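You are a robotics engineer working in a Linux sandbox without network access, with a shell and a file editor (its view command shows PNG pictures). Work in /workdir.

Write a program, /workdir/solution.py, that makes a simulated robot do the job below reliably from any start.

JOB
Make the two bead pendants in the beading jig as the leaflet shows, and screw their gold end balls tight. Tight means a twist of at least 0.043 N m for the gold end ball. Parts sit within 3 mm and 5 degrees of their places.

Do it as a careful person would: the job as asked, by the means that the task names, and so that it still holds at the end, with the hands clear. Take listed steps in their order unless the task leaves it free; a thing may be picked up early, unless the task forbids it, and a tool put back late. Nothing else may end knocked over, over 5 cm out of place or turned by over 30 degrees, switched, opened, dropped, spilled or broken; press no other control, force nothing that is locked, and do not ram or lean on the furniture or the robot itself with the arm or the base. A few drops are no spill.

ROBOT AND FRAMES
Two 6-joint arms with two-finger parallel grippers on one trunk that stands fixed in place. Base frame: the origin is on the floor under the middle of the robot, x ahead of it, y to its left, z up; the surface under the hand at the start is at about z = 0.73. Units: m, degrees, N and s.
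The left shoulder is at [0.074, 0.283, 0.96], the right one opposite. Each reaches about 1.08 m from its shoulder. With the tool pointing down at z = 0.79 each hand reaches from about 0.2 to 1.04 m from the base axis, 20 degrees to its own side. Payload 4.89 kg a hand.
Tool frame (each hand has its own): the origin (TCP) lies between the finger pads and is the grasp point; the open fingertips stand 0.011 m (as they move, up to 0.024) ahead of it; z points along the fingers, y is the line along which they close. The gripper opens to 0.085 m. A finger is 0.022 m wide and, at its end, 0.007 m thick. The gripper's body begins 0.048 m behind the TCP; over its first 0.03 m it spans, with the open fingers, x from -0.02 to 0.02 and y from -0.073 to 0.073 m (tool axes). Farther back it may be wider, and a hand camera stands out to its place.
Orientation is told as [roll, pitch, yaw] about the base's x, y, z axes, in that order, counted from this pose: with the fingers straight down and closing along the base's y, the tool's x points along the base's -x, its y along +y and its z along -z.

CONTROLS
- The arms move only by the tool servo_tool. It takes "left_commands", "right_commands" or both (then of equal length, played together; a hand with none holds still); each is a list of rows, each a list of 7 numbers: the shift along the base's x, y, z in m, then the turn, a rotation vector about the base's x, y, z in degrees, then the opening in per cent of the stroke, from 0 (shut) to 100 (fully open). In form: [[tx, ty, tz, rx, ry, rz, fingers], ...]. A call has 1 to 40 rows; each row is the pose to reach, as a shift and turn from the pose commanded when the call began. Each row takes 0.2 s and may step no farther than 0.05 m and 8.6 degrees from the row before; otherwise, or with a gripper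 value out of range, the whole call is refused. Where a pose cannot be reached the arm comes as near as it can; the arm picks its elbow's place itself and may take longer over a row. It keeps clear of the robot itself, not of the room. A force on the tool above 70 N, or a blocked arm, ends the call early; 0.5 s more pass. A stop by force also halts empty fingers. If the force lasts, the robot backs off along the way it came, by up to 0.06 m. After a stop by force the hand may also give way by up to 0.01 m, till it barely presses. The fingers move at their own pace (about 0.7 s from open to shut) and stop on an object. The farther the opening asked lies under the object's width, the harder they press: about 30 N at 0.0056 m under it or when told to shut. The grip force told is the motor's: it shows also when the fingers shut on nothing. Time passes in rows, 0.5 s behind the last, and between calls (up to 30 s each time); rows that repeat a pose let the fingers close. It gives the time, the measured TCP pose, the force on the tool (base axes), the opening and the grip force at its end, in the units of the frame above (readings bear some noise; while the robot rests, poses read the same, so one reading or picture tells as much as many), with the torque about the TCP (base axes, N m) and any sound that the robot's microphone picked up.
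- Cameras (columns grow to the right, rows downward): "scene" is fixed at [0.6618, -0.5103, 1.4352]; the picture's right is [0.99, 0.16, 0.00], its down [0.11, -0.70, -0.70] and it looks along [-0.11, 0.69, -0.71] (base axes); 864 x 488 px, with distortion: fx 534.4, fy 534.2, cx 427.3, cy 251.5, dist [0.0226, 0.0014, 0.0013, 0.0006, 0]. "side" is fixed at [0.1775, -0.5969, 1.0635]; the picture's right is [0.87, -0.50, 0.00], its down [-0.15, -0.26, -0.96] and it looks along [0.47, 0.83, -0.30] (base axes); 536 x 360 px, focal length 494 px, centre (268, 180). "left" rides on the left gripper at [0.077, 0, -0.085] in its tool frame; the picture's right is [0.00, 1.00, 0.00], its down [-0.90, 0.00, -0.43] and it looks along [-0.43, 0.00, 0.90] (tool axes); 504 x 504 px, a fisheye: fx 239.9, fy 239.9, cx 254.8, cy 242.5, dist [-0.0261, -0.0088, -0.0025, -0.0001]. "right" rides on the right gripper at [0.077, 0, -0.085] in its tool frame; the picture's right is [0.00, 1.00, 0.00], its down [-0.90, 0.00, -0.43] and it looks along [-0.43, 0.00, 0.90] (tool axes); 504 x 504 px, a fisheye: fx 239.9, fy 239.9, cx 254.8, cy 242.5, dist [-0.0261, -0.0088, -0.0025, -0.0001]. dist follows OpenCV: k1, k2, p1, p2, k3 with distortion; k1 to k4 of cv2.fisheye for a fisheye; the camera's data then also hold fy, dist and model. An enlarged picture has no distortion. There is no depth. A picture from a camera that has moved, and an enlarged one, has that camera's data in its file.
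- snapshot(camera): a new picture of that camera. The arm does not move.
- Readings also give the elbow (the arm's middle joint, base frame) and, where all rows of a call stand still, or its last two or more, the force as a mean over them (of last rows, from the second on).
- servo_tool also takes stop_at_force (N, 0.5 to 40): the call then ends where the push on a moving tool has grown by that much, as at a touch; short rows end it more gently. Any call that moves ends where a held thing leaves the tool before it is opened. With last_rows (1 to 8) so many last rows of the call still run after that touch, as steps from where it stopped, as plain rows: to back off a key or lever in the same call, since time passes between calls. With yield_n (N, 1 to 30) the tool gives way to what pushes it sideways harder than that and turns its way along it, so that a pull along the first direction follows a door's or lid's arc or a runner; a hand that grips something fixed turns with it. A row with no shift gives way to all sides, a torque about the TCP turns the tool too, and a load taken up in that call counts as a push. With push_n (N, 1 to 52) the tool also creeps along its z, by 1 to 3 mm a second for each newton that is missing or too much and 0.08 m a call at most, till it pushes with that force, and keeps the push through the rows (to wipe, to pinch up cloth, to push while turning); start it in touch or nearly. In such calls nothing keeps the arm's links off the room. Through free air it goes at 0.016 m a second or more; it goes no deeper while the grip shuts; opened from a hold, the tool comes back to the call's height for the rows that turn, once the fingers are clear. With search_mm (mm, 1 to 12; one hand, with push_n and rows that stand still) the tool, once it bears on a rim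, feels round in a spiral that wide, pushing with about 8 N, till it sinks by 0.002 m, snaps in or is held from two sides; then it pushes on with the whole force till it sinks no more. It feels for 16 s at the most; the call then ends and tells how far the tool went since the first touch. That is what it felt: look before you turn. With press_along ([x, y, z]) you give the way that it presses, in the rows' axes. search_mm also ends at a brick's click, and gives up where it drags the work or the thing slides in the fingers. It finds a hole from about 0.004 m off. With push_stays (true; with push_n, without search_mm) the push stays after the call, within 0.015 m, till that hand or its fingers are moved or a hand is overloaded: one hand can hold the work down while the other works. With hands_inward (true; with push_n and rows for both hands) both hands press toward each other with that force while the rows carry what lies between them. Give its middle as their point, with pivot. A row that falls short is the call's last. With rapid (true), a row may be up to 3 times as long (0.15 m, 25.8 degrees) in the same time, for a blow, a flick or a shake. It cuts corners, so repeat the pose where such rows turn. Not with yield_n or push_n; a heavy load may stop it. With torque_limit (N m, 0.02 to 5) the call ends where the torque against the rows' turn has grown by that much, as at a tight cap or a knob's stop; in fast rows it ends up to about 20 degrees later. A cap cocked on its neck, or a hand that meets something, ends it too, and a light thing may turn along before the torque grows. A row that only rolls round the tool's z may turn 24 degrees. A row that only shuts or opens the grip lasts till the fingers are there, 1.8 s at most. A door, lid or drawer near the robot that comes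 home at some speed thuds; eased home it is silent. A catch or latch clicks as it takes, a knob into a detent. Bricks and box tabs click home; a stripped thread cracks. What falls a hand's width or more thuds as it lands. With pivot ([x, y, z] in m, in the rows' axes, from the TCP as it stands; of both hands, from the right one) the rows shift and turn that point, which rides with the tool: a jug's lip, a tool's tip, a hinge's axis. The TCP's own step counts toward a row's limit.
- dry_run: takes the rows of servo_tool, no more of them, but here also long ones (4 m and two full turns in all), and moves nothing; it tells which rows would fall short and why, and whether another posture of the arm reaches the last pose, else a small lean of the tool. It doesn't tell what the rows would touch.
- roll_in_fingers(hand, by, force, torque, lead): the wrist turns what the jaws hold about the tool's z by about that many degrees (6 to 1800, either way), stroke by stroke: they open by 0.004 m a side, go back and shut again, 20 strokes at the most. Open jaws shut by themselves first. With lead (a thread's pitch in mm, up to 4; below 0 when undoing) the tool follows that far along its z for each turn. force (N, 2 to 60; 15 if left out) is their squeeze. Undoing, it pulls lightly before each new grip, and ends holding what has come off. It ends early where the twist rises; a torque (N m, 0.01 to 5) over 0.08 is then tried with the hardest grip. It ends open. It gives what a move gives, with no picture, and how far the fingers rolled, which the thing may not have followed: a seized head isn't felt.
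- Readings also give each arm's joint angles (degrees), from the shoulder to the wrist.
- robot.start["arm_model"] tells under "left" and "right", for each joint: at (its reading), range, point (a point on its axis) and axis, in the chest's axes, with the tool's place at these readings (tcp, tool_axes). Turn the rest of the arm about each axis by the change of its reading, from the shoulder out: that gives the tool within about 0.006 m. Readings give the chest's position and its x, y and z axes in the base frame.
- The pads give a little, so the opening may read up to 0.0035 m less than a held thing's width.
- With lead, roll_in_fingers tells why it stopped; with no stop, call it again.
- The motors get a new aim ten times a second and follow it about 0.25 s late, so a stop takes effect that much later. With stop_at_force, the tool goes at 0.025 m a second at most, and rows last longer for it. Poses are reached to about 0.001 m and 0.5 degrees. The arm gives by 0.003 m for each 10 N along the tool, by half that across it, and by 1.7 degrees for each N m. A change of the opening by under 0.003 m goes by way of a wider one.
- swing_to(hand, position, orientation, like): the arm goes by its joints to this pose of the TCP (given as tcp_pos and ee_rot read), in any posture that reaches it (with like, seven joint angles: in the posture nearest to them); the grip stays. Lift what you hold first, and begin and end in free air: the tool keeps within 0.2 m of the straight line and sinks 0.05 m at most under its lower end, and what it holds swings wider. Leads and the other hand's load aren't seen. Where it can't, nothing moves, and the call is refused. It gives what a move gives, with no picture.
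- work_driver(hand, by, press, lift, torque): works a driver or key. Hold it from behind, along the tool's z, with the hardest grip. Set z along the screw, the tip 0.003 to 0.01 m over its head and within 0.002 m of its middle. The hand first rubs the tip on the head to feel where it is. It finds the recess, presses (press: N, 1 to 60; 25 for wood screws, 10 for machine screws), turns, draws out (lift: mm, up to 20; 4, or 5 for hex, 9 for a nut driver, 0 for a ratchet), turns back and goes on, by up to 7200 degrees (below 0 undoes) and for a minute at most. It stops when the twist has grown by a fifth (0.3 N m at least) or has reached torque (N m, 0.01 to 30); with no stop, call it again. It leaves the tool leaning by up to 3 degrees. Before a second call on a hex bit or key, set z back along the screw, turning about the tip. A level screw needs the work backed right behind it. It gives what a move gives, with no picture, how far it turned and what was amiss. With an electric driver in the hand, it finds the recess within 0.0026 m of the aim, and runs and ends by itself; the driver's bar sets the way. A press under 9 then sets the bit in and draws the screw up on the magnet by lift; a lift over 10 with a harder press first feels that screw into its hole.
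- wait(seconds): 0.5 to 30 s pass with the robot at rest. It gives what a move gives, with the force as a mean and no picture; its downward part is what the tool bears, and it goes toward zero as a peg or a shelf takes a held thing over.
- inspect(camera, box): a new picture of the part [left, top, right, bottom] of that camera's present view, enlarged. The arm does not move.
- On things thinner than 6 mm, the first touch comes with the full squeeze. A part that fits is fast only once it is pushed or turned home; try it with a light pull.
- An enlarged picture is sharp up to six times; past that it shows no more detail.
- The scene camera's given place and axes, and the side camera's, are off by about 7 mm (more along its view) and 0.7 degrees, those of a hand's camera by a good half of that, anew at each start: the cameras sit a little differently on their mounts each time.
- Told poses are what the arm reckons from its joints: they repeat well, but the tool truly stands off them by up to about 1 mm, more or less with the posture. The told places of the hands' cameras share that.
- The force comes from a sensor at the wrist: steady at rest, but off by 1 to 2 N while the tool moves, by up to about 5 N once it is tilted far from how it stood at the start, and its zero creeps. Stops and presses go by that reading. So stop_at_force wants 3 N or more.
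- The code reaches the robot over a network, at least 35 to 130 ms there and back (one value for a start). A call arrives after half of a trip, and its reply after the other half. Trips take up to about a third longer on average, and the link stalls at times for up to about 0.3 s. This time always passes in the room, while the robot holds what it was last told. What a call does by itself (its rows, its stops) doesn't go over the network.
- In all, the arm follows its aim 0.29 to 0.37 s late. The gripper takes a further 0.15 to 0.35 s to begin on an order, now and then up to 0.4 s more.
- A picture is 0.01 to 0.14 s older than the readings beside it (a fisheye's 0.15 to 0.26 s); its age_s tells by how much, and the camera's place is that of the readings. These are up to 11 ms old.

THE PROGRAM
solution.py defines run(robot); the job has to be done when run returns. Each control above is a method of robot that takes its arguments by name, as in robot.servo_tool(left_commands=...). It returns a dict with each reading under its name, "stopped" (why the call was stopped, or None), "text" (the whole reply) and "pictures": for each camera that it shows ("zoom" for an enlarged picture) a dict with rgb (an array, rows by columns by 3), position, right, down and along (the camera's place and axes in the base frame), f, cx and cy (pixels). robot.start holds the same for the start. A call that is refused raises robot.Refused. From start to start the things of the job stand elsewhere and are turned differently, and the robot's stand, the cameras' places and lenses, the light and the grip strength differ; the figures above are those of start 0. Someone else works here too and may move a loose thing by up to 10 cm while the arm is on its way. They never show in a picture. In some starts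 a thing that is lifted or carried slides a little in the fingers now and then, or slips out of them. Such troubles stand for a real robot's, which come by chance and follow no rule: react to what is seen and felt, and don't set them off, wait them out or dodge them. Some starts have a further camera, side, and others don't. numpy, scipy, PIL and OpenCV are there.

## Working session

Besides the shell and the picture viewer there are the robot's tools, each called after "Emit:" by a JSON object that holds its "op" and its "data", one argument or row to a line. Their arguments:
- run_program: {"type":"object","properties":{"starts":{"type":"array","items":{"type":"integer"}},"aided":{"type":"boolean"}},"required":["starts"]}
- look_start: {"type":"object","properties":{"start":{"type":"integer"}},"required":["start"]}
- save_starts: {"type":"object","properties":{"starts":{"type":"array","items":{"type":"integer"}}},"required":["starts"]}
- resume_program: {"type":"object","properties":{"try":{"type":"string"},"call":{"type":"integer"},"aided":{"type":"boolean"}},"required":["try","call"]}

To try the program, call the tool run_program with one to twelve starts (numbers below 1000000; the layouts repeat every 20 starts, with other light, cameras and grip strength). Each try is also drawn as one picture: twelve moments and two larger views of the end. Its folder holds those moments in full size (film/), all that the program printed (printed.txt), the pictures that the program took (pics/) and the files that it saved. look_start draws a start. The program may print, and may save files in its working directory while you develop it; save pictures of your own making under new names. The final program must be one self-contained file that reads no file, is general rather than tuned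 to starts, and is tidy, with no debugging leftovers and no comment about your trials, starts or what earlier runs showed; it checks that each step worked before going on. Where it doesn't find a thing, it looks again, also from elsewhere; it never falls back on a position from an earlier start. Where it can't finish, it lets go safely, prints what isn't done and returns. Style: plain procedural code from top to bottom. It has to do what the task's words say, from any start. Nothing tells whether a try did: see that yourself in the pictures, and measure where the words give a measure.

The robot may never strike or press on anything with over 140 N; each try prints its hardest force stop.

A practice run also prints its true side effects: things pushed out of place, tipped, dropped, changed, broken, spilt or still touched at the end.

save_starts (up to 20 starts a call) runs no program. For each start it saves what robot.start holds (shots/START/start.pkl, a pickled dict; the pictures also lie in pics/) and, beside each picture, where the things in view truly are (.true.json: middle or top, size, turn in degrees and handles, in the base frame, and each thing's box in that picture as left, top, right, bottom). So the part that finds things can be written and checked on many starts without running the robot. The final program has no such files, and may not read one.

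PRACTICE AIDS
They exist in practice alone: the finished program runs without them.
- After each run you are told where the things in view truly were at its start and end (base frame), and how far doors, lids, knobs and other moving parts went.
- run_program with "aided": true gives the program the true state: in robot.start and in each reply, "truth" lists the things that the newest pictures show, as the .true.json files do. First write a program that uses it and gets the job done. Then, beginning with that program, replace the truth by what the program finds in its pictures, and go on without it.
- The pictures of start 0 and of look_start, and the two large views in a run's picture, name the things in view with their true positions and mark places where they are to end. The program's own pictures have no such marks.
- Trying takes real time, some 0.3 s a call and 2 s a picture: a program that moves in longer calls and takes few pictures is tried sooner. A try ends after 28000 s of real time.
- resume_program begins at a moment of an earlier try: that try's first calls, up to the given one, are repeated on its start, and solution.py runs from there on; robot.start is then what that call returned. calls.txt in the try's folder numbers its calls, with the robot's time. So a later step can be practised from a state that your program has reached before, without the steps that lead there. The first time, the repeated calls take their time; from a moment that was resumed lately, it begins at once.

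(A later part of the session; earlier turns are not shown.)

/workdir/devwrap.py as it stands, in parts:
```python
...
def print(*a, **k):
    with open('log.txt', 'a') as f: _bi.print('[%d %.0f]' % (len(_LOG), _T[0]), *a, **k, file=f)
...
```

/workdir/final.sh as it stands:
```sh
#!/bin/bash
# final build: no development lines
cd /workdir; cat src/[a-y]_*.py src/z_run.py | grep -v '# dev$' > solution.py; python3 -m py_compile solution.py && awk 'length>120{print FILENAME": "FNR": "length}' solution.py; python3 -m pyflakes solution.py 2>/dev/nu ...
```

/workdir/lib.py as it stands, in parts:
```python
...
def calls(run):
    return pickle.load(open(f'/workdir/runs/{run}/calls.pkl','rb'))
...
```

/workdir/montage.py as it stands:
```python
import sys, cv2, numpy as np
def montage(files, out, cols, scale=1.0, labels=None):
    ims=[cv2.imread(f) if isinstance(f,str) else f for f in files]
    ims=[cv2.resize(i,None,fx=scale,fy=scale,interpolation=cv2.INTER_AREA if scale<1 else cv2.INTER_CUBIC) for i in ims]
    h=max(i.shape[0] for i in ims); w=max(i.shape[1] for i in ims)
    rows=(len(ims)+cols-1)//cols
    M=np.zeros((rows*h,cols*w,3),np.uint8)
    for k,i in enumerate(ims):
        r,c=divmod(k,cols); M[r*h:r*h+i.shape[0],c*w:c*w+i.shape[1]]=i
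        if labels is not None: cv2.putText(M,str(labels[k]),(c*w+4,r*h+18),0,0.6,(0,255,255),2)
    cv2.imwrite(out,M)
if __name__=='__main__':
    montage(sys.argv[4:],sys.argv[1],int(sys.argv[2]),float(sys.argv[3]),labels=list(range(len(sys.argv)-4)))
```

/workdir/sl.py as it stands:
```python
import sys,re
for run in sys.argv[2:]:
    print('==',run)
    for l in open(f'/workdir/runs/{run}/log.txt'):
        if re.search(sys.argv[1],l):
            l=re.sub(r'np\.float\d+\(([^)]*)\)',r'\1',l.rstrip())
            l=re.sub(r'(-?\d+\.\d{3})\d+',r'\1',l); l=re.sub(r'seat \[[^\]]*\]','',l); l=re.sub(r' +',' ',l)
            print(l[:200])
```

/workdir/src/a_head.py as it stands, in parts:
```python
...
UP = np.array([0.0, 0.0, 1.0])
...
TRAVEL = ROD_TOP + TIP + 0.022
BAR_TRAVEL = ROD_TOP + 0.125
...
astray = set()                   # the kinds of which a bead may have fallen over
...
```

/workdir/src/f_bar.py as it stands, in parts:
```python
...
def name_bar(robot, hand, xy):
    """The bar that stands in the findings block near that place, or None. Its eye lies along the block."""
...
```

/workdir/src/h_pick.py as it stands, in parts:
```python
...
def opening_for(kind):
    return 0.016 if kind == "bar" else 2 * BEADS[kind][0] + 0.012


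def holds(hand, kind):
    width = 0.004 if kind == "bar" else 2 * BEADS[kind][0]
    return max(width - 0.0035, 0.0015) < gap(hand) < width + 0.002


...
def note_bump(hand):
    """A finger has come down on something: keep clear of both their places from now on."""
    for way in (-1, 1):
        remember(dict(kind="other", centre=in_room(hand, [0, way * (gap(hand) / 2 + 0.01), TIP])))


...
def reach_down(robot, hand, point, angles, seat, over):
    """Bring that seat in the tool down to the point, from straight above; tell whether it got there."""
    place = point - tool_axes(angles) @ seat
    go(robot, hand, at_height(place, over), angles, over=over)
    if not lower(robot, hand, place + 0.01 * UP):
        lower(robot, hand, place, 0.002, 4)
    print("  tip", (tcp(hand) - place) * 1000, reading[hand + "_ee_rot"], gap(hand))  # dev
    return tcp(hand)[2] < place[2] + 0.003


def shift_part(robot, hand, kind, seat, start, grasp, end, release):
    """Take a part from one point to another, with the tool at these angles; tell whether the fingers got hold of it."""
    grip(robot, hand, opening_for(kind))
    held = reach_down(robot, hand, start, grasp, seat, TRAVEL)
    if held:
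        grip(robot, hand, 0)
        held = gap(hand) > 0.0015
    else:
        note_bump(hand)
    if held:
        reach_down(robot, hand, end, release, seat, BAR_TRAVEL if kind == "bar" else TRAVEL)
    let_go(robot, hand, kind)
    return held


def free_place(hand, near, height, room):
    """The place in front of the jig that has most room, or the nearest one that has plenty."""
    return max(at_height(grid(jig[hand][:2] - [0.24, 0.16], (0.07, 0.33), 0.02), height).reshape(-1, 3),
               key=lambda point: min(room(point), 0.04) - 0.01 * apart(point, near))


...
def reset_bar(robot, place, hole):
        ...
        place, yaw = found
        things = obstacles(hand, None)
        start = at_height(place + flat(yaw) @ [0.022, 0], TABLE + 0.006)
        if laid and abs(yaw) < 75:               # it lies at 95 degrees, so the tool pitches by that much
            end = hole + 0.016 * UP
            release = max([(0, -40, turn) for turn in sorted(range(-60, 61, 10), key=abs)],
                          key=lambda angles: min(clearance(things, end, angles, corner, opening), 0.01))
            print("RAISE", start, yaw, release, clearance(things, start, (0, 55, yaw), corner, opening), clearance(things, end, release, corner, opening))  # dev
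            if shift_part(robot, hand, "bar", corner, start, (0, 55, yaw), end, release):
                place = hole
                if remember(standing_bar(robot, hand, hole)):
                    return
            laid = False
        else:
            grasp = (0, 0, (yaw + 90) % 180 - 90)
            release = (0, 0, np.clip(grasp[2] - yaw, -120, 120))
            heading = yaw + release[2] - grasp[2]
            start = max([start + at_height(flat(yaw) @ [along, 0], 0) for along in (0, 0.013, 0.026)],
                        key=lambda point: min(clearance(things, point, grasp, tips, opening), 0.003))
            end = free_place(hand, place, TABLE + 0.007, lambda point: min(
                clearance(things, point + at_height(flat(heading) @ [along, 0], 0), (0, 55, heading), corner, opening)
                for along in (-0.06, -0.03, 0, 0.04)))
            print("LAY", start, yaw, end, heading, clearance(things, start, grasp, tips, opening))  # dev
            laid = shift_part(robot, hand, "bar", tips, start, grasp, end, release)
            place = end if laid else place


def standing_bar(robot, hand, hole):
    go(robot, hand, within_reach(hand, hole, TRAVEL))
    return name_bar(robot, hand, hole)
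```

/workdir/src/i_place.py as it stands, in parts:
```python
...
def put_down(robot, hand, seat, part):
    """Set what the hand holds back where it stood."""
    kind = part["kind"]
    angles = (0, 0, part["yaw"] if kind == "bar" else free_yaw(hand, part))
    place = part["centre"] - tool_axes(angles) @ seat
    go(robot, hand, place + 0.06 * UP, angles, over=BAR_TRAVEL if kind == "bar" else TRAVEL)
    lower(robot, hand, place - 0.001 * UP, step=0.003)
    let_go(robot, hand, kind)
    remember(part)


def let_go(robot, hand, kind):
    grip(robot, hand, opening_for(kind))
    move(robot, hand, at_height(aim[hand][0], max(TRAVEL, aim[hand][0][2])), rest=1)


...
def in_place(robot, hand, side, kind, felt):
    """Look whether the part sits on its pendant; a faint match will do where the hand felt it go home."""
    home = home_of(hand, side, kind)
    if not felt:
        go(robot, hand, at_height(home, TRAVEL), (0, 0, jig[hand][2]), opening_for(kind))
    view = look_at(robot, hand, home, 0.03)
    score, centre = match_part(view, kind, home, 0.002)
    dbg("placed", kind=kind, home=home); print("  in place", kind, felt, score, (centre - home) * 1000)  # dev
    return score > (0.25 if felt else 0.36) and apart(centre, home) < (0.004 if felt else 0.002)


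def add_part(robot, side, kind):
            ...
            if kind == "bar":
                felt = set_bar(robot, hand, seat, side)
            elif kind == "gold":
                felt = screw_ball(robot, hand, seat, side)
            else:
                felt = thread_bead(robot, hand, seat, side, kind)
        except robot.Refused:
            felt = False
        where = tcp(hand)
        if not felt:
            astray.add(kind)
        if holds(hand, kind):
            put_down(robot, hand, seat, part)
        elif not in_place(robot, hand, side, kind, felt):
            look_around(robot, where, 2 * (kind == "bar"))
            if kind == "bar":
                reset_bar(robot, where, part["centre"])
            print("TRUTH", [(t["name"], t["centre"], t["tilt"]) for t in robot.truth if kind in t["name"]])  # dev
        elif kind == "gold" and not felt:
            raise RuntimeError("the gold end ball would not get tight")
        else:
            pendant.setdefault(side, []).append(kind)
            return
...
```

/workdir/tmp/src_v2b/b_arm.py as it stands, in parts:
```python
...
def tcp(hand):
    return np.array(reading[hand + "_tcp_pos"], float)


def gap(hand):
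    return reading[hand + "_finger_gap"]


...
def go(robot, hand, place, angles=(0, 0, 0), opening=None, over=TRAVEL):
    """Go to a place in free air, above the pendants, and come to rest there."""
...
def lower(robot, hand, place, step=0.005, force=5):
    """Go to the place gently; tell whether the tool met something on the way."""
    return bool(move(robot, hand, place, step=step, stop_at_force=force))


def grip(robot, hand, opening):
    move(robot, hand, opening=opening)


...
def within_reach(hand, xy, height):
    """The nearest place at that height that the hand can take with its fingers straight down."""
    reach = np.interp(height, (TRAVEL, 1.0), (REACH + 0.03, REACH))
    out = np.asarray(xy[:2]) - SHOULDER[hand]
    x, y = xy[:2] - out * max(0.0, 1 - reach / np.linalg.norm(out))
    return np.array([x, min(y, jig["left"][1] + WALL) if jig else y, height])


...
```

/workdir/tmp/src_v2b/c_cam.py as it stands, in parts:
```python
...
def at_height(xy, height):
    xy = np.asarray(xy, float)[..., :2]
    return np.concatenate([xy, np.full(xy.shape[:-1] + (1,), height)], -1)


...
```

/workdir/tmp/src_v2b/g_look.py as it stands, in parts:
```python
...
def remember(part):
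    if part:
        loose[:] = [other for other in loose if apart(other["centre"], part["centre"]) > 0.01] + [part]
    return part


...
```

```bash
cd /workdir; python3 sl.py 'DROPPED|lying|LAY|RAISE|  tip|Stopped|Traceback|bar stop|SLID|NOT THERE|EMPTY|BLOCKED' 029_start55 029_start61 029_start64 029_start65 | cut -c1-150
```

```text
== 029_start55
[55 56] DROPPED bar 4 5 [0.738 0.132 0.959]
[72 69] lying (0.825, (array([0.796, 0.130]), -87)) [([0.798, 0.104, 0.735], 95), ([0.801, 0.24, 0.783], 0)] [0.797 0.103]
[72 69] LAY [0.797 0.108 0.736 ] -87 [0.498 0.196 0.737 ] 0 0.005
[76 105] tip [-0.233 0.227 0.1 ] [-0.2, 0.0, -86.7] 0.015
[80 121] tip [ 0.454 0.124 -0.1 ] [0.2, -0.1, -0.1] 0.003
[88 130] lying (0.892, (array([0.480, 0.196]), 0)) [([0.503, 0.196, 0.735], 95), ([0.801, 0.24, 0.783], 0)] [0.507 0.196]
[88 130] RAISE [0.502 0.196 0.736 ] 0 (0, -40, -20) 0.013 0.005
[92 163] tip [ 0.312 0.224 -0.107] [0.2, 55.2, 0.3] 0.015
[96 178] tip [ 0.854 -0.063 10.742] [-0.2, -40.2, -19.9] 0.003
[115 206] bar stop 0 [-0.51 0.624 -0.100] [0.7, 0.7, 0.7]
[128 223] DROPPED bar 2 6 [0.752 0.097 0.960]
[144 235] lying (0.668, (array([0.779, 0.171]), 165)) [([0.756, 0.172, 0.746], 74), ([0.738, 0.132, 0.79], 0)] [0.753 0.178]
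[144 235] LAY [0.758 0.176 0.736 ] 165 [0.518 0.116 0.737 ] 60 -0.012
[148 268] tip [ 0.401 -0.024 9.8 ] [-0.2, 0.1, -14.9] 0.015
[156 276] lying (0.65, None) [([0.756, 0.172, 0.746], 74), ([0.738, 0.133, 0.79], 0)] None
[634 432] Stopped no pendant bar was found that could be picked up
== 029_start61
[56 54] DROPPED bar 2 5 [0.637 0.132 0.959]
[69 65] lying (0.853, (array([0.623, 0.246]), 168)) [([0.684, 0.339, 0.783], 0), ([0.596, 0.253, 0.735], 95)] [0.597 0.252]
[69 65] LAY [0.601 0.251 0.736 ] 168 [0.397 0.076 0.737 ] 60 0.014
[73 101] tip [ 0.426 -0.392 0.4 ] [-0.1, 0.0, -11.8] 0.016
[77 118] tip [-0.277 -0.429 -0.2 ] [0.0, 0.1, -119.8] 0.003
[85 129] lying (0.831, (array([0.385, 0.059 ]), 60)) [([0.684, 0.339, 0.783], 0), ([0.4, 0.082, 0.735], 95)] [0.399 0.082]
[85 129] RAISE [0.396 0.078 0.736 ] 60 (0, -40, -20) 0.041 0.005
[89 164] tip [0.183 0.296 0.092] [0.0, 54.8, 59.7] 0.015
[93 180] tip [-0.029 0.163 6.142] [0.0, -40.0, -20.0] 0.003
[112 207] bar stop 0 [0.164 0.170 0.200] [0.2, 0.0, 1.3]
[125 223] DROPPED bar 2 6 [0.644 0.098 0.959]
[142 235] lying (0.740, (array([0.682, 0.191 ]), -18)) [([0.638, 0.133, 0.79], 0), ([0.709, 0.184, 0.735], 95)] [0.708 0.182]
[142 235] LAY [0.703 0.184 0.736 ] -18 [0.397 0.056 0.737 ] 0 0.014
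[146 268] tip [ 0.466 -0.135 -0.1 ] [0.3, -0.2, -17.9] 0.016
[150 284] tip [ 0.622 -0.229 0.1 ] [0.2, 0.1, 0.0] 0.003
[158 293] lying (0.846, (array([0.375, 0.058]), -3)) [([0.638, 0.133, 0.79], 0), ([0.404, 0.057, 0.735], 95)] [0.402 0.057 ]
[158 293] RAISE [0.397 0.057 0.736 ] -3 (0, -40, -30) 0.007 0.005
[162 325] tip [-0.253 0.348 -0.107] [0.2, 55.0, -2.6] 0.016
[166 340] tip [ 0.631 -0.089 5.142] [0.0, -40.0, -30.1] 0.003
[184 364] bar stop 0 [ 0.399 -0.228 15.100] [0.8, -0.7, 0.6]
[189 370] bar stop -7 [ 0.218 0.153 14.900] [0.6, -0.3, 1.6]
[194 375] bar stop 7 [-0.082 -0.311 14.500] [0.1, -0.8, 1.4]
[199 380] bar stop -14 [-0.466 0.034 14.800] [-0.1, -0.6, 1.0]
[204 386] bar stop 14 [-0.181 0.192 14.701] [0.5, -0.3, 1.4]
[209 392] bar stop 0 [ 0.212 -0.026 14.900] [0.4, -0.3, 1.1]
[214 397] bar stop 0 [ 0.112 -0.430 14.900] [0.4, -0.5, 0.7]
[219 403] bar stop -21 [ 0.286 -0.172 15.000] [0.3, -0.6, 0.9]
[224 409] bar stop 21 [-0.142 -0.071 14.200] [-0.3, -0.5, 1.2]
[229 415] bar stop -28 [-0.295 0.235 14.899] [0.6, -0.2, 1.3]
[234 422] bar stop 28 [-0.214 0.177 13.100] [0.4, -0.1, 1.5]
[239 429] bar stop -35 [-0.079 0.195 14.901] [0.6, -0.6, 1.2]
[245 437] bar stop 35 [ 0.356 -0.180 10.601] [0.7, -0.2, -0.4]
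[250 444] bar stop -42 [ 0.103 0.199 14.9 ] [0.8, -0.2, 1.0]
[256 454] bar stop 42 [ 0.419 -0.230 0.200] [0.5, -0.2, 0.6]
== 029_start64
[55 56] DROPPED bar 2 4 [0.637 0.132 0.960]
[66 66] lying (0.65, None) [([0.655, 0.203, 0.752], 76), ([0.674, 0.234, 0.783], 0)] None
[81 112] bar stop 0 [ 0.269 0.515 -0.202] [-0.1, 0.1, 0.3]
[526 260] Stopped no pendant bar was found that could be picked up
== 029_start65
[57 59] DROPPED bar 3 5 [0.637 0.232 0.959]
[70 70] lying (0.802, (array([0.663, 0.305]), 3)) [([0.693, 0.308, 0.735], 95), ([0.566, 0.356, 0.783], 0)] [0.690 0.307]
[70 70] LAY [0.685 0.306 0.736 ] 3 [0.397 0.036 0.737 ] 0 0.013
[74 107] tip [0.239 0.177 0.4 ] [0.0, 0.0, 3.1] 0.016
[78 123] tip [ 0.156 0.036 -0.2 ] [-0.3, 0.0, 0.2] 0.003
[86 132] lying (0.843, (array([0.376, 0.035]), 0)) [([0.405, 0.036, 0.735], 95), ([0.566, 0.356, 0.783], 0)] [0.403 0.035]
[86 132] RAISE [0.398 0.035 0.736 ] 0 (0, -40, 0) 0.037 0.005
[90 168] tip [-0.085 -0.263 -0.207] [-0.1, 55.1, -0.1] 0.016
[96 193] tip [ 0.143 -0.184 -0.757] [-0.2, 54.5, -0.1] 0.0
[106 205] lying (0.744, (array([0.558, 0.413]), 87)) [([0.409, 0.03, 0.735], 95), ([0.58, 0.42, 0.783], 0)] [0.559 0.440]
[106 205] LAY [0.560 0.448 0.736 ] 87 [0.397 0.036 0.737 ] 0 0.006
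[109 241] tip [ 0.399 -0.208 22.1 ] [0.0, -0.1, 87.1] 0.015
[117 251] lying (0.760, (array([0.557, 0.414]), 84)) [([0.409, 0.03, 0.735], 95), ([0.58, 0.42, 0.783], 0)] [0.560 0.441]
[117 251] LAY [0.562 0.462 0.736 ] 84 [0.397 0.036 0.737 ] 0 -0.008
[120 285] tip [-0.096 0.107 21.7 ] [-0.4, -0.1, 83.9] 0.016
[128 295] lying (0.768, (array([0.557, 0.414]), 84)) [([0.409, 0.03, 0.735], 95), ([0.58, 0.42, 0.783], 0)] [0.560 0.441]
[128 295] LAY [0.559 0.436 0.736 ] 84 [0.397 0.036 0.737 ] 0 -0.01
[131 326] tip [-0.378 -0.234 22. ] [0.1, 0.1, 84.1] 0.016
[139 336] lying (0.773, (array([0.557, 0.414]), 84)) [([0.409, 0.03, 0.735], 95), ([0.58, 0.42, 0.783], 0)] [0.560 0.441]
[139 336] LAY [0.559 0.436 0.736 ] 84 [0.397 0.036 0.737 ] 0 -0.01
[142 366] tip [ 0.421 -0.234 22.1 ] [0.0, 0.1, 83.9] 0.016
[146 372] NOT THERE bar [0.565 0.356] None
[171 399] bar stop 0 [-0.353 0.141 -0.096] [-0.1, -0.2, 0.1]
[677 560] Stopped no pendant bar was found that could be picked up
```

```bash
cd /workdir; sed -n '/RAISE/,/^\[106/p' runs/029_start65/log.txt | cut -c1-330 | head -14; cat runs/029_start65/printed.txt | tail -5; python3 - <<'E'
from lib import *
L=calls('029_start65')
last=None
for i,c in enumerate(L[:110]):
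    T=c['reply'].get('truth')
    if T:
        b=[t['centre'] for t in T if t['name']=='findings block']
        if b and b!=last: print(i,b); last=b
E
```

```text
[86 132] RAISE [0.3988 0.0354 0.736 ] 0 (0, -40, 0) 0.03762457302172961 0.005893733006184787
[90 168]   tip [-0.085  -0.2634 -0.2071] [-0.1, 55.1, -0.1] 0.016
[92 171]    * left [0.4133, 0.0361, 0.9293] 0.0 [0.1, 2.4, -1.8] stopped in row 7 (left hand): the held thing left the tool; the commanded pose is now the measured one
[96 193]   tip [ 0.143  -0.1847 -0.7576] [-0.2, 54.5, -0.1] 0.0
[100 198] name_bar [0.5727 0.4027 0.756 ] 0.3136424720287323 [0.562  0.4044 0.756 ] 0.1911495 [  0.5698   0.4271 -19.    ]
[106 205]   lying (np.float32(0.74450177), (array([0.5583, 0.4135]), 87)) [([0.409, 0.03, 0.735], 95), ([0.58, 0.42, 0.783], 0)] [0.5597 0.4404]
3 [[0.569, 0.38, 0.741]]
93 [[0.576, 0.415, 0.741]]
94 [[0.58, 0.434, 0.741]]
95 [[0.58, 0.436, 0.741]]
96 [[0.582, 0.444, 0.741]]
```

```bash
cd /workdir; python3 - <<'E'
s=open('src/h_pick.py').read()
s=s.replace("""    go(robot, hand, at_height(place, over), angles, over=over)
    if not lower(""","""    if go(robot, hand, at_height(place, over), angles, over=over):
        return False
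    if not lower(""")
a=s.index('def shift_part'); b=s.index('def free_place')
s=s[:a]+'''def shift_part(robot, hand, kind, seat, start, grasp, end, release):
    """Take a part from one point to another, with the tool at these angles; tell whether it got there."""
    grip(robot, hand, opening_for(kind))
    held = reach_down(robot, hand, start, grasp, seat, TRAVEL)
    if held:
        grip(robot, hand, 0)
    else:
        note_bump(hand)
    if held and gap(hand) > 0.0015:
        reach_down(robot, hand, end, release, seat, BAR_TRAVEL if kind == "bar" else TRAVEL)
    held = held and gap(hand) > 0.0015
    let_go(robot, hand, kind)
    return held


'''+s[b:]
s=s.replace("""            if shift_part(robot, hand, "bar", corner, start, (0, 55, yaw), end, release):
                place = hole
                if remember(standing_bar(robot, hand, hole)):
                    return
            laid = False
""","""            if shift_part(robot, hand, "bar", corner, start, (0, 55, yaw), end, release) and bar_stands(robot, hand, hole):
                return
            laid = False
""")
s=s.replace("""            place = end if laid else place
""","""        place = tcp(hand)
""")
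a=s.index('def standing_bar')
s=s[:a]+'''def bar_stands(robot, hand, hole):
    go(robot, hand, within_reach(hand, hole, TRAVEL))
    return bool(remember(name_bar(robot, hand, hole)))
'''
open('src/h_pick.py','w').write(s)
s=open('src/i_place.py').read()
s=s.replace('''    """Set what the hand holds back where it stood."""''','''    """Set what the hand holds back where it stood; tell whether it got there."""''')
s=s.replace("""    go(robot, hand, place + 0.06 * UP, angles, over=BAR_TRAVEL if kind == "bar" else TRAVEL)
    lower(robot, hand, place - 0.001 * UP, step=0.003)
    let_go(robot, hand, kind)
    remember(part)
""","""    if not go(robot, hand, place + 0.06 * UP, angles, over=BAR_TRAVEL if kind == "bar" else TRAVEL):
        lower(robot, hand, place - 0.001 * UP, step=0.003)
    held = holds(hand, kind)
    let_go(robot, hand, kind)
    return held
""")
s=s.replace("""        where = tcp(hand)
        if not felt:
            astray.add(kind)
        if holds(hand, kind):
            put_down(robot, hand, seat, part)
        elif not in_place(robot, hand, side, kind, felt):
""","""        if not felt:
            astray.add(kind)
        if holds(hand, kind) and put_down(robot, hand, seat, part):
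            remember(part)
            continue
        where = tcp(hand)
        if not in_place(robot, hand, side, kind, felt):
""")
open('src/i_place.py','w').write(s)
E
sed -n '/^def reset_bar/,$p' src/h_pick.py; cat tmp/z_drop.py
```

```text
def reset_bar(robot, place, hole):
    """Stand a bar that lies near that place back in its hole; first lay it in front of the jig, tip toward the jig."""
    hand, opening = take_turn(robot, "left"), opening_for("bar")
    tips, corner = np.array([0, 0, TIP - 0.005]), np.array([-0.007, 0, TIP - 0.0033])      # seats in the fingers
    laid = False
    for _ in range(6):
        found = find_lying_bar(robot, hand, place)
        if not found:
            return
        place, yaw = found
        things = obstacles(hand, None)
        start = at_height(place + flat(yaw) @ [0.022, 0], TABLE + 0.006)
        if laid and abs(yaw) < 75:               # it lies at 95 degrees, so the tool pitches by that much
            end = hole + 0.016 * UP
            release = max([(0, -40, turn) for turn in sorted(range(-60, 61, 10), key=abs)],
                          key=lambda angles: min(clearance(things, end, angles, corner, opening), 0.01))
            print("RAISE", start, yaw, release, clearance(things, start, (0, 55, yaw), corner, opening), clearance(things, end, release, corner, opening))  # dev
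            if shift_part(robot, hand, "bar", corner, start, (0, 55, yaw), end, release) and bar_stands(robot, hand, hole):
                return
            laid = False
        else:
            grasp = (0, 0, (yaw + 90) % 180 - 90)
            release = (0, 0, np.clip(grasp[2] - yaw, -120, 120))
            heading = yaw + release[2] - grasp[2]
            start = max([start + at_height(flat(yaw) @ [along, 0], 0) for along in (0, 0.013, 0.026)],
                        key=lambda point: min(clearance(things, point, grasp, tips, opening), 0.003))
            end = free_place(hand, place, TABLE + 0.007, lambda point: min(
                clearance(things, point + at_height(flat(heading) @ [along, 0], 0), (0, 55, heading), corner, opening)
                for along in (-0.06, -0.03, 0, 0.04)))
            print("LAY", start, yaw, end, heading, clearance(things, start, grasp, tips, opening))  # dev
            laid = shift_part(robot, hand, "bar", tips, start, grasp, end, release)
        place = tcp(hand)


def bar_stands(robot, hand, hole):
    go(robot, hand, within_reach(hand, hole, TRAVEL))
    return bool(remember(name_bar(robot, hand, hole)))


DROP = set(BEADS)
_carry, _plan = carry, {}
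def carry(robot, hand, kind, seat, point, yaw, over=TRAVEL):
    key = _plan["step"]
    if kind in DROP and key not in _plan:
        _plan[key] = 1
        move(robot, hand, at_height(aim[hand][0], over))
        a, b = aim[hand][0], at_height(point - tool_axes((0, 0, yaw)) @ seat, over)
        n = max(4, int(np.ceil(apart(a, b) / 0.04)))
        k0 = int(_plan["rng"].integers(1, n))
        play(robot, hand, [(a + (b - a) * k / n, aim[hand][1], 0 if k < k0 else opening_for(kind)) for k in range(1, n + 1)])
        grip(robot, hand, 0)
        print("DROPPED", kind, k0, n, a, "truth", [(t["centre"], t["tilt"]) for t in robot.truth if kind in t["name"] and t["name"][-4:] != "card" and (kind == "bar") == (t["name"][-4:] == " bar")])
    return _carry(robot, hand, kind, seat, point, yaw, over)


def run(robot):
    note(robot.start)
    _plan["rng"] = np.random.default_rng(int(tcp("left")[0] * 1e4 + robot.start["pictures"]["left"]["rgb"].sum()))
    for hand in HANDS:
        aim[hand] = [tcp(hand), np.array(reading[hand + "_ee_rot"], float), gap(hand)]
        picture, axes = robot.start["pictures"][hand], tool_axes(reading[hand + "_ee_rot"])
        lens[hand] = dict(picture, position=in_tool(hand, picture["position"]),
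                          **{k: picture[k] @ axes for k in ("right", "down", "along")})
        mount[hand] = np.zeros(6)
    for hand in HANDS:
        calibrate(robot, take_turn(robot, hand))
    search(robot, [k for _, k in STEPS], least=4)
    for n, (side, kind) in enumerate(STEPS):
        _plan["step"] = n
        try:
            print("STEP", kind)
            add_part(robot, side, kind)
        except RuntimeError as e:
            print("Stopped", e)
    for hand in HANDS:
        park(robot, hand)
```

```bash
cd /workdir; python3 - <<'E'
s=open('src/h_pick.py').read()
s=s.replace("""            if shift_part(robot, hand, "bar", corner, start, (0, 55, yaw), end, release) and bar_stands(robot, hand, hole):
                return
""","""            if shift_part(robot, hand, "bar", corner, start, (0, 55, yaw), end, release):
                go(robot, hand, within_reach(hand, hole, TRAVEL))
                if remember(name_bar(robot, hand, hole)):
                    return
""")
s=s[:s.index('def bar_stands')].rstrip()+'\n'
open('src/h_pick.py','w').write(s)
E
./final.sh; wc solution.py; ./build.sh tmp/z_drop.py
```

```text
1249 solution.py
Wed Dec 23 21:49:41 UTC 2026
 1249  7880 59817 solution.py
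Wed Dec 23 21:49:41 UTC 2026
```

Emit:
{"op": "run_program", "data": {
  "starts": [60,63,66,74],
  "aided": true
}}

```text
start 60: the program ran to its end; ended at 1434 s after 903 calls; force stops 0; side effects: none; picture: runs/030_start60/film.png
truly, at the start (base frame, m): pendant bar middle [0.568, 0.293, 0.783], turned -68.0 degrees; silver spacer bead middle [0.476, -0.187, 0.735], turned -58.0 degrees; teal barrel bead middle [0.503, 0.104, 0.737], turned -83.0 degrees; cream round bead middle [0.685, -0.174, 0.739], turned -122.0 degrees; teal barrel bead middle [0.741, -0.01, 0.737], turned 67.0 degrees; silver spacer bead middle [0.525, -0.137, 0.735], turned -70.0 degrees; pendant bar middle [0.586, 0.248, 0.783], turned -68.0 degrees; black drum bead middle [0.549, -0.068, 0.736], turned -148.0 degrees; orange round bead middle [0.707, 0.177, 0.738], turned -69.0 degrees; red melon bead middle [0.66, 0.317, 0.739], turned 92.0 degrees; blue barrel bead middle [0.67, -0.044, 0.739], turned 106.0 degrees; gold end ball middle [0.549, 0.119, 0.737], turned -76.0 degrees; gold end ball middle [0.453, -0.105, 0.737], turned 60.0 degrees; findings block middle [0.577, 0.27, 0.741], turned -68.0 degrees; green round bead middle [0.613, -0.099, 0.738], turned -90.0 degrees; copper sheet middle [0.568, -0.283, 0.747], turned -90.0 degrees
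truly, at the end (base frame, m): pendant bar middle [0.638, 0.06, 0.79], turned -94.0 degrees; silver spacer bead middle [0.638, 0.132, 0.824], turned -102.0 degrees; teal barrel bead middle [0.638, 0.132, 0.812], turned 166.0 degrees; cream round bead middle [0.638, 0.132, 0.796], turned -72.0 degrees; teal barrel bead middle [0.638, 0.132, 0.78], turned 63.0 degrees; silver spacer bead middle [0.638, 0.132, 0.768], turned -15.0 degrees; pendant bar middle [0.638, 0.132, 0.79], turned -94.0 degrees; black drum bead middle [0.637, 0.06, 0.769], turned 63.0 degrees; orange round bead middle [0.638, 0.06, 0.784], turned -119.0 degrees; red melon bead middle [0.638, 0.06, 0.801], turned -154.0 degrees; blue barrel bead middle [0.638, 0.06, 0.82], turned -140.0 degrees; gold end ball middle [0.638, 0.06, 0.837], turned 110.0 degrees; gold end ball middle [0.638, 0.132, 0.837], turned 57.0 degrees; brass thumb nut middle [0.543, -0.463, 0.738], turned -90.0 degrees; findings block middle [0.577, 0.27, 0.741], turned -68.0 degrees; copper sheet middle [0.568, -0.283, 0.747], turned -90.0 degrees

start 63: the program ran to its end; ended at 1796 s after 1067 calls; force stops 0; side effects: none; picture: runs/030_start63/film.png
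truly, at the start (base frame, m): pendant bar middle [0.558, 0.267, 0.783], turned -55.0 degrees; silver spacer bead middle [0.572, 0.093, 0.735], turned -90.0 degrees; teal barrel bead middle [0.737, 0.329, 0.737], turned -88.0 degrees; cream round bead middle [0.726, 0.188, 0.739], turned 136.0 degrees; teal barrel bead middle [0.58, 0.015, 0.737], turned -141.0 degrees; silver spacer bead middle [0.531, -0.046, 0.735], turned -142.0 degrees; pendant bar middle [0.585, 0.228, 0.783], turned -55.0 degrees; black drum bead middle [0.547, -0.105, 0.736], turned -28.0 degrees; orange round bead middle [0.481, 0.239, 0.738], turned -25.0 degrees; red melon bead middle [0.719, 0.113, 0.739], turned -22.0 degrees; blue barrel bead middle [0.439, -0.067, 0.739], turned 159.0 degrees; gold end ball middle [0.511, 0.045, 0.737], turned 112.0 degrees; gold end ball middle [0.691, -0.011, 0.737], turned -127.0 degrees; bead pattern card middle [0.809, 0.474, 0.856], turned -74.0 degrees; green round bead middle [0.613, -0.099, 0.738], turned -90.0 degrees; findings block middle [0.571, 0.247, 0.741], turned -55.0 degrees
truly, at the end (base frame, m): pendant bar middle [0.638, 0.06, 0.79], turned -94.0 degrees; silver spacer bead middle [0.638, 0.132, 0.824], turned -83.0 degrees; teal barrel bead middle [0.638, 0.132, 0.812], turned -87.0 degrees; cream round bead middle [0.638, 0.132, 0.796], turned -27.0 degrees; teal barrel bead middle [0.638, 0.132, 0.78], turned -148.0 degrees; silver spacer bead middle [0.638, 0.133, 0.768], turned -146.0 degrees; pendant bar middle [0.638, 0.133, 0.79], turned -94.0 degrees; black drum bead middle [0.638, 0.061, 0.769], turned -23.0 degrees; orange round bead middle [0.638, 0.06, 0.784], turned 15.0 degrees; red melon bead middle [0.638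, 0.06, 0.801], turned 64.0 degrees; blue barrel bead middle [0.637, 0.06, 0.82], turned -26.0 degrees; gold end ball middle [0.638, 0.133, 0.837], turned 108.0 degrees; gold end ball middle [0.638, 0.06, 0.837], turned 24.0 degrees; brass thumb nut middle [0.543, -0.463, 0.738], turned -90.0 degrees; findings block middle [0.571, 0.248, 0.741], turned -55.0 degrees; copper sheet middle [0.568, -0.283, 0.747], turned -90.0 degrees

start 66: the program ran to its end; ended at 1818 s after 1398 calls; force stops 0; side effects: none; picture: runs/030_start66/film.png
truly, at the start (base frame, m): pendant bar middle [0.635, 0.299, 0.783], turned -96.0 degrees; silver spacer bead middle [0.573, -0.08, 0.735], turned -166.0 degrees; teal barrel bead middle [0.613, 0.353, 0.737], turned -35.0 degrees; cream round bead middle [0.485, -0.039, 0.739], turned 162.0 degrees; teal barrel bead middle [0.491, 0.275, 0.737], turned 27.0 degrees; silver spacer bead middle [0.484, -0.145, 0.735], turned -78.0 degrees; pendant bar middle [0.63, 0.252, 0.783], turned -96.0 degrees; black drum bead middle [0.384, -0.055, 0.736], turned -34.0 degrees; orange round bead middle [0.518, 0.223, 0.738], turned -143.0 degrees; red melon bead middle [0.618, 0.412, 0.739], turned 70.0 degrees; blue barrel bead middle [0.542, -0.148, 0.739], turned 105.0 degrees; gold end ball middle [0.563, 0.102, 0.737], turned -136.0 degrees; gold end ball middle [0.682, -0.051, 0.737], turned -112.0 degrees; green round bead middle [0.613, -0.099, 0.738], turned -90.0 degrees; guide plate middle [0.668, -0.283, 0.751], turned -90.0 degrees; bead pattern card middle [0.828, 0.444, 0.856], turned -53.0 degrees
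truly, at the end (base frame, m): pendant bar middle [0.638, 0.132, 0.79], turned -94.0 degrees; silver spacer bead middle [0.638, 0.132, 0.81], turned -161.0 degrees; teal barrel bead middle [0.636, 0.163, 0.747], turned -50.0 degrees; cream round bead middle [0.637, 0.132, 0.796], turned -26.0 degrees; teal barrel bead middle [0.638, 0.132, 0.78], turned 21.0 degrees; silver spacer bead middle [0.639, 0.132, 0.768], turned -38.0 degrees; pendant bar middle [0.638, 0.061, 0.79], turned -94.0 degrees; black drum bead middle [0.638, 0.06, 0.769], turned -6.0 degrees; orange round bead middle [0.638, 0.061, 0.784], turned 109.0 degrees; red melon bead middle [0.638, 0.061, 0.801], turned 16.0 degrees; blue barrel bead middle [0.638, 0.061, 0.82], turned -117.0 degrees; gold end ball middle [0.638, 0.061, 0.837], turned 69.0 degrees; gold end ball middle [0.638, 0.132, 0.837], turned -116.0 degrees; brass thumb nut middle [0.543, -0.463, 0.738], turned -90.0 degrees; copper sheet middle [0.568, -0.283, 0.747], turned -90.0 degrees; findings block middle [0.632, 0.276, 0.741], turned -96.0 degrees

start 74: the program ran to its end; ended at 1559 s after 924 calls; force stops 0; side effects: none; picture: runs/030_start74/film.png
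truly, at the start (base frame, m): pendant bar middle [0.81, 0.28, 0.783], turned -104.0 degrees; silver spacer bead middle [0.843, -0.03, 0.735], turned 88.0 degrees; teal barrel bead middle [0.778, 0.427, 0.737], turned -170.0 degrees; cream round bead middle [0.658, -0.057, 0.739], turned 83.0 degrees; teal barrel bead middle [0.634, 0.12, 0.737], turned -19.0 degrees; silver spacer bead middle [0.799, -0.082, 0.735], turned 142.0 degrees; pendant bar middle [0.799, 0.233, 0.783], turned -104.0 degrees; black drum bead middle [0.833, -0.193, 0.736], turned -87.0 degrees; orange round bead middle [0.671, 0.275, 0.738], turned -83.0 degrees; red melon bead middle [0.593, 0.333, 0.739], turned 122.0 degrees; blue barrel bead middle [0.837, 0.083, 0.739], turned 130.0 degrees; gold end ball middle [0.662, 0.203, 0.737], turned -36.0 degrees; gold end ball middle [0.684, -0.146, 0.737], turned 37.0 degrees; purple barrel bead middle [0.643, 0.168, 0.737], turned -90.0 degrees; findings block middle [0.804, 0.257, 0.741], turned -104.0 degrees; green round bead middle [0.713, -0.099, 0.738], turned -90.0 degrees
truly, at the end (base frame, m): pendant bar middle [0.738, 0.133, 0.79], turned -94.0 degrees; silver spacer bead middle [0.738, 0.133, 0.768], turned 88.0 degrees; teal barrel bead middle [0.738, 0.132, 0.78], turned -164.0 degrees; cream round bead middle [0.738, 0.132, 0.796], turned -73.0 degrees; teal barrel bead middle [0.738, 0.132, 0.812], turned 152.0 degrees; silver spacer bead middle [0.738, 0.132, 0.824], turned 138.0 degrees; pendant bar middle [0.738, 0.061, 0.79], turned -94.0 degrees; black drum bead middle [0.738, 0.061, 0.769], turned -85.0 degrees; orange round bead middle [0.738, 0.06, 0.784], turned 108.0 degrees; red melon bead middle [0.738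, 0.06, 0.801], turned 86.0 degrees; blue barrel bead middle [0.738, 0.06, 0.82], turned -29.0 degrees; gold end ball middle [0.738, 0.133, 0.837], turned -69.0 degrees; gold end ball middle [0.738, 0.061, 0.837], turned -152.0 degrees; brass thumb nut middle [0.643, -0.463, 0.738], turned -90.0 degrees; copper sheet middle [0.668, -0.283, 0.747], turned -90.0 degrees; purple barrel bead middle [0.643, 0.168, 0.737], turned -90.0 degrees
```

```bash
cd /workdir; for r in runs/030_*; do echo $r $(grep -c DROPPED $r/log.txt) $(grep -c RESET $r/log.txt) $(grep -E 'Stopped|Traceback' $r/log.txt | cut -c1-100); done; ./final.sh; cat final.sh; sed -n 1,330p solution.py | grep -n 'print\|dbg' 
```

```text
runs/030_start60 11 8
runs/030_start63 11 19
runs/030_start66 10 11 [867 859] Stopped no teal bead was found that could be picked up
runs/030_start74 11 11
1249 solution.py
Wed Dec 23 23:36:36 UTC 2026
#!/bin/bash
# final build: no development lines
cd /workdir; cat src/[a-y]_*.py src/z_run.py | grep -v '# dev$' > solution.py; python3 -m py_compile solution.py && awk 'length>120{print FILENAME": "FNR": "length}' solution.py; python3 -m pyflakes solution.py 2>/dev/null; wc -l solution.py; date
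```

```bash
cd /workdir; python3 - <<'E'
import ast,re
s=open('solution.py').read()
t=ast.parse(s)
names=[n.name for n in t.body if isinstance(n,ast.FunctionDef)]+[x.id for n in t.body if isinstance(n,ast.Assign) for x in n.targets if isinstance(x,ast.Name)]
for n in names:
    c=len(re.findall(r'\b'+n+r'\b',s))
    if c<2: print('unused',n)
print([l for l in s.split('\n') if 'print(' in l or 'dbg' in l or 'truth' in l or 'open(' in l])
print('\n'.join(l[l.index('#'):] for l in s.split('\n') if '#' in l and '-----' not in l))
E
```

```text
['        print("Both pendants are made and their end balls are tight.")', '        print("Stopped: %s. Not done: %s." % (trouble, ", ".join("%s (%s)" % (called(k), s) for s, k in steps)))']
# the white top: across, along
# from the jig's middle to each slot
# from the findings block's middle to each hole
# a pendant bar from below: eye, flange, rod
# radii: the rim of the flange's upper face
# and the two rims of a silver bead's flat end
# the end ball's thread
# N m: the 0.043 asked for, and room for the wrist sensor's noise
# kind -> radius, height, rounding of the flank, radii of the circles on its ends (hole, rim), range of hue in degrees
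# the leaflet's steps in order: (pendant as seen from the jig's red stripe, part)
# a wrist this far left of the jig still keeps its forearm off the wall
# from the TCP back to the wrist
# a finger's width
# the nearly shut fingertips stand this far ahead of the TCP
# heights of the TCP
# the newest readings
# hand -> commanded [position, (roll, pitch, yaw), opening]
# hand -> the hand camera's data in the tool frame
# hand -> where its camera saw the held part at the grasp, in the tool frame
# hand -> correction of the camera's told pose (turn, shift)
# hand -> the jig's (x, y, yaw) as that hand sees it
# the findings block's x, y, yaw
# what was found on the table and in the block
# the kinds of which a bead may have fallen over
# the shifts and turns at which a bar's eye has missed its slot
# side -> the parts in place
# the commanded pose stays on the path, as far along as the tool got
# keep the reckoning of the commanded pose in step with the readings
# the gripper fills the picture below that
# their flanks mirror the table
# warm light tints what has no colour
# it changes its sign across a thin line, but not across a border
# their edges look alike
# behind the pendants
# a print on the leaflet can pass for a fallen bead, but not from two places
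# middle x, half x, half y, begins so far behind the TCP
# its flank mirrors the fingers, so only its flat end stands out
# lean out toward it, so that the wrist stays behind
# the seat at which the fingertips just clear the table
# seats in the fingers
# it lies at 95 degrees, so the tool pitches by that much
# one view can't tell a slide across the fingers from one along them
# the strokes lie in the middle of the wrist's range
# a stop in the first turns is the sensor's noise, not the ball's seat
```

```bash
cd /workdir; cp solution.py tmp/final_v2.py; rm -rf tmp/src_v2; cp -r src tmp/src_v2; ls runs | sed 's/.*start//' | sort -n | uniq | tr '\n' ' '
```

```text
3 5 7 11 13 14 18 19 20 21 22 23 24 25 26 27 28 29 30 31 32 33 34 35 36 37 38 39 40 41 42 43 44 45 46 47 48 49 50 51 52 53 54 55 56 58 59 60 61 62 63 64 65 66 67 74 75 76 77 78 79 80 81 94 
```

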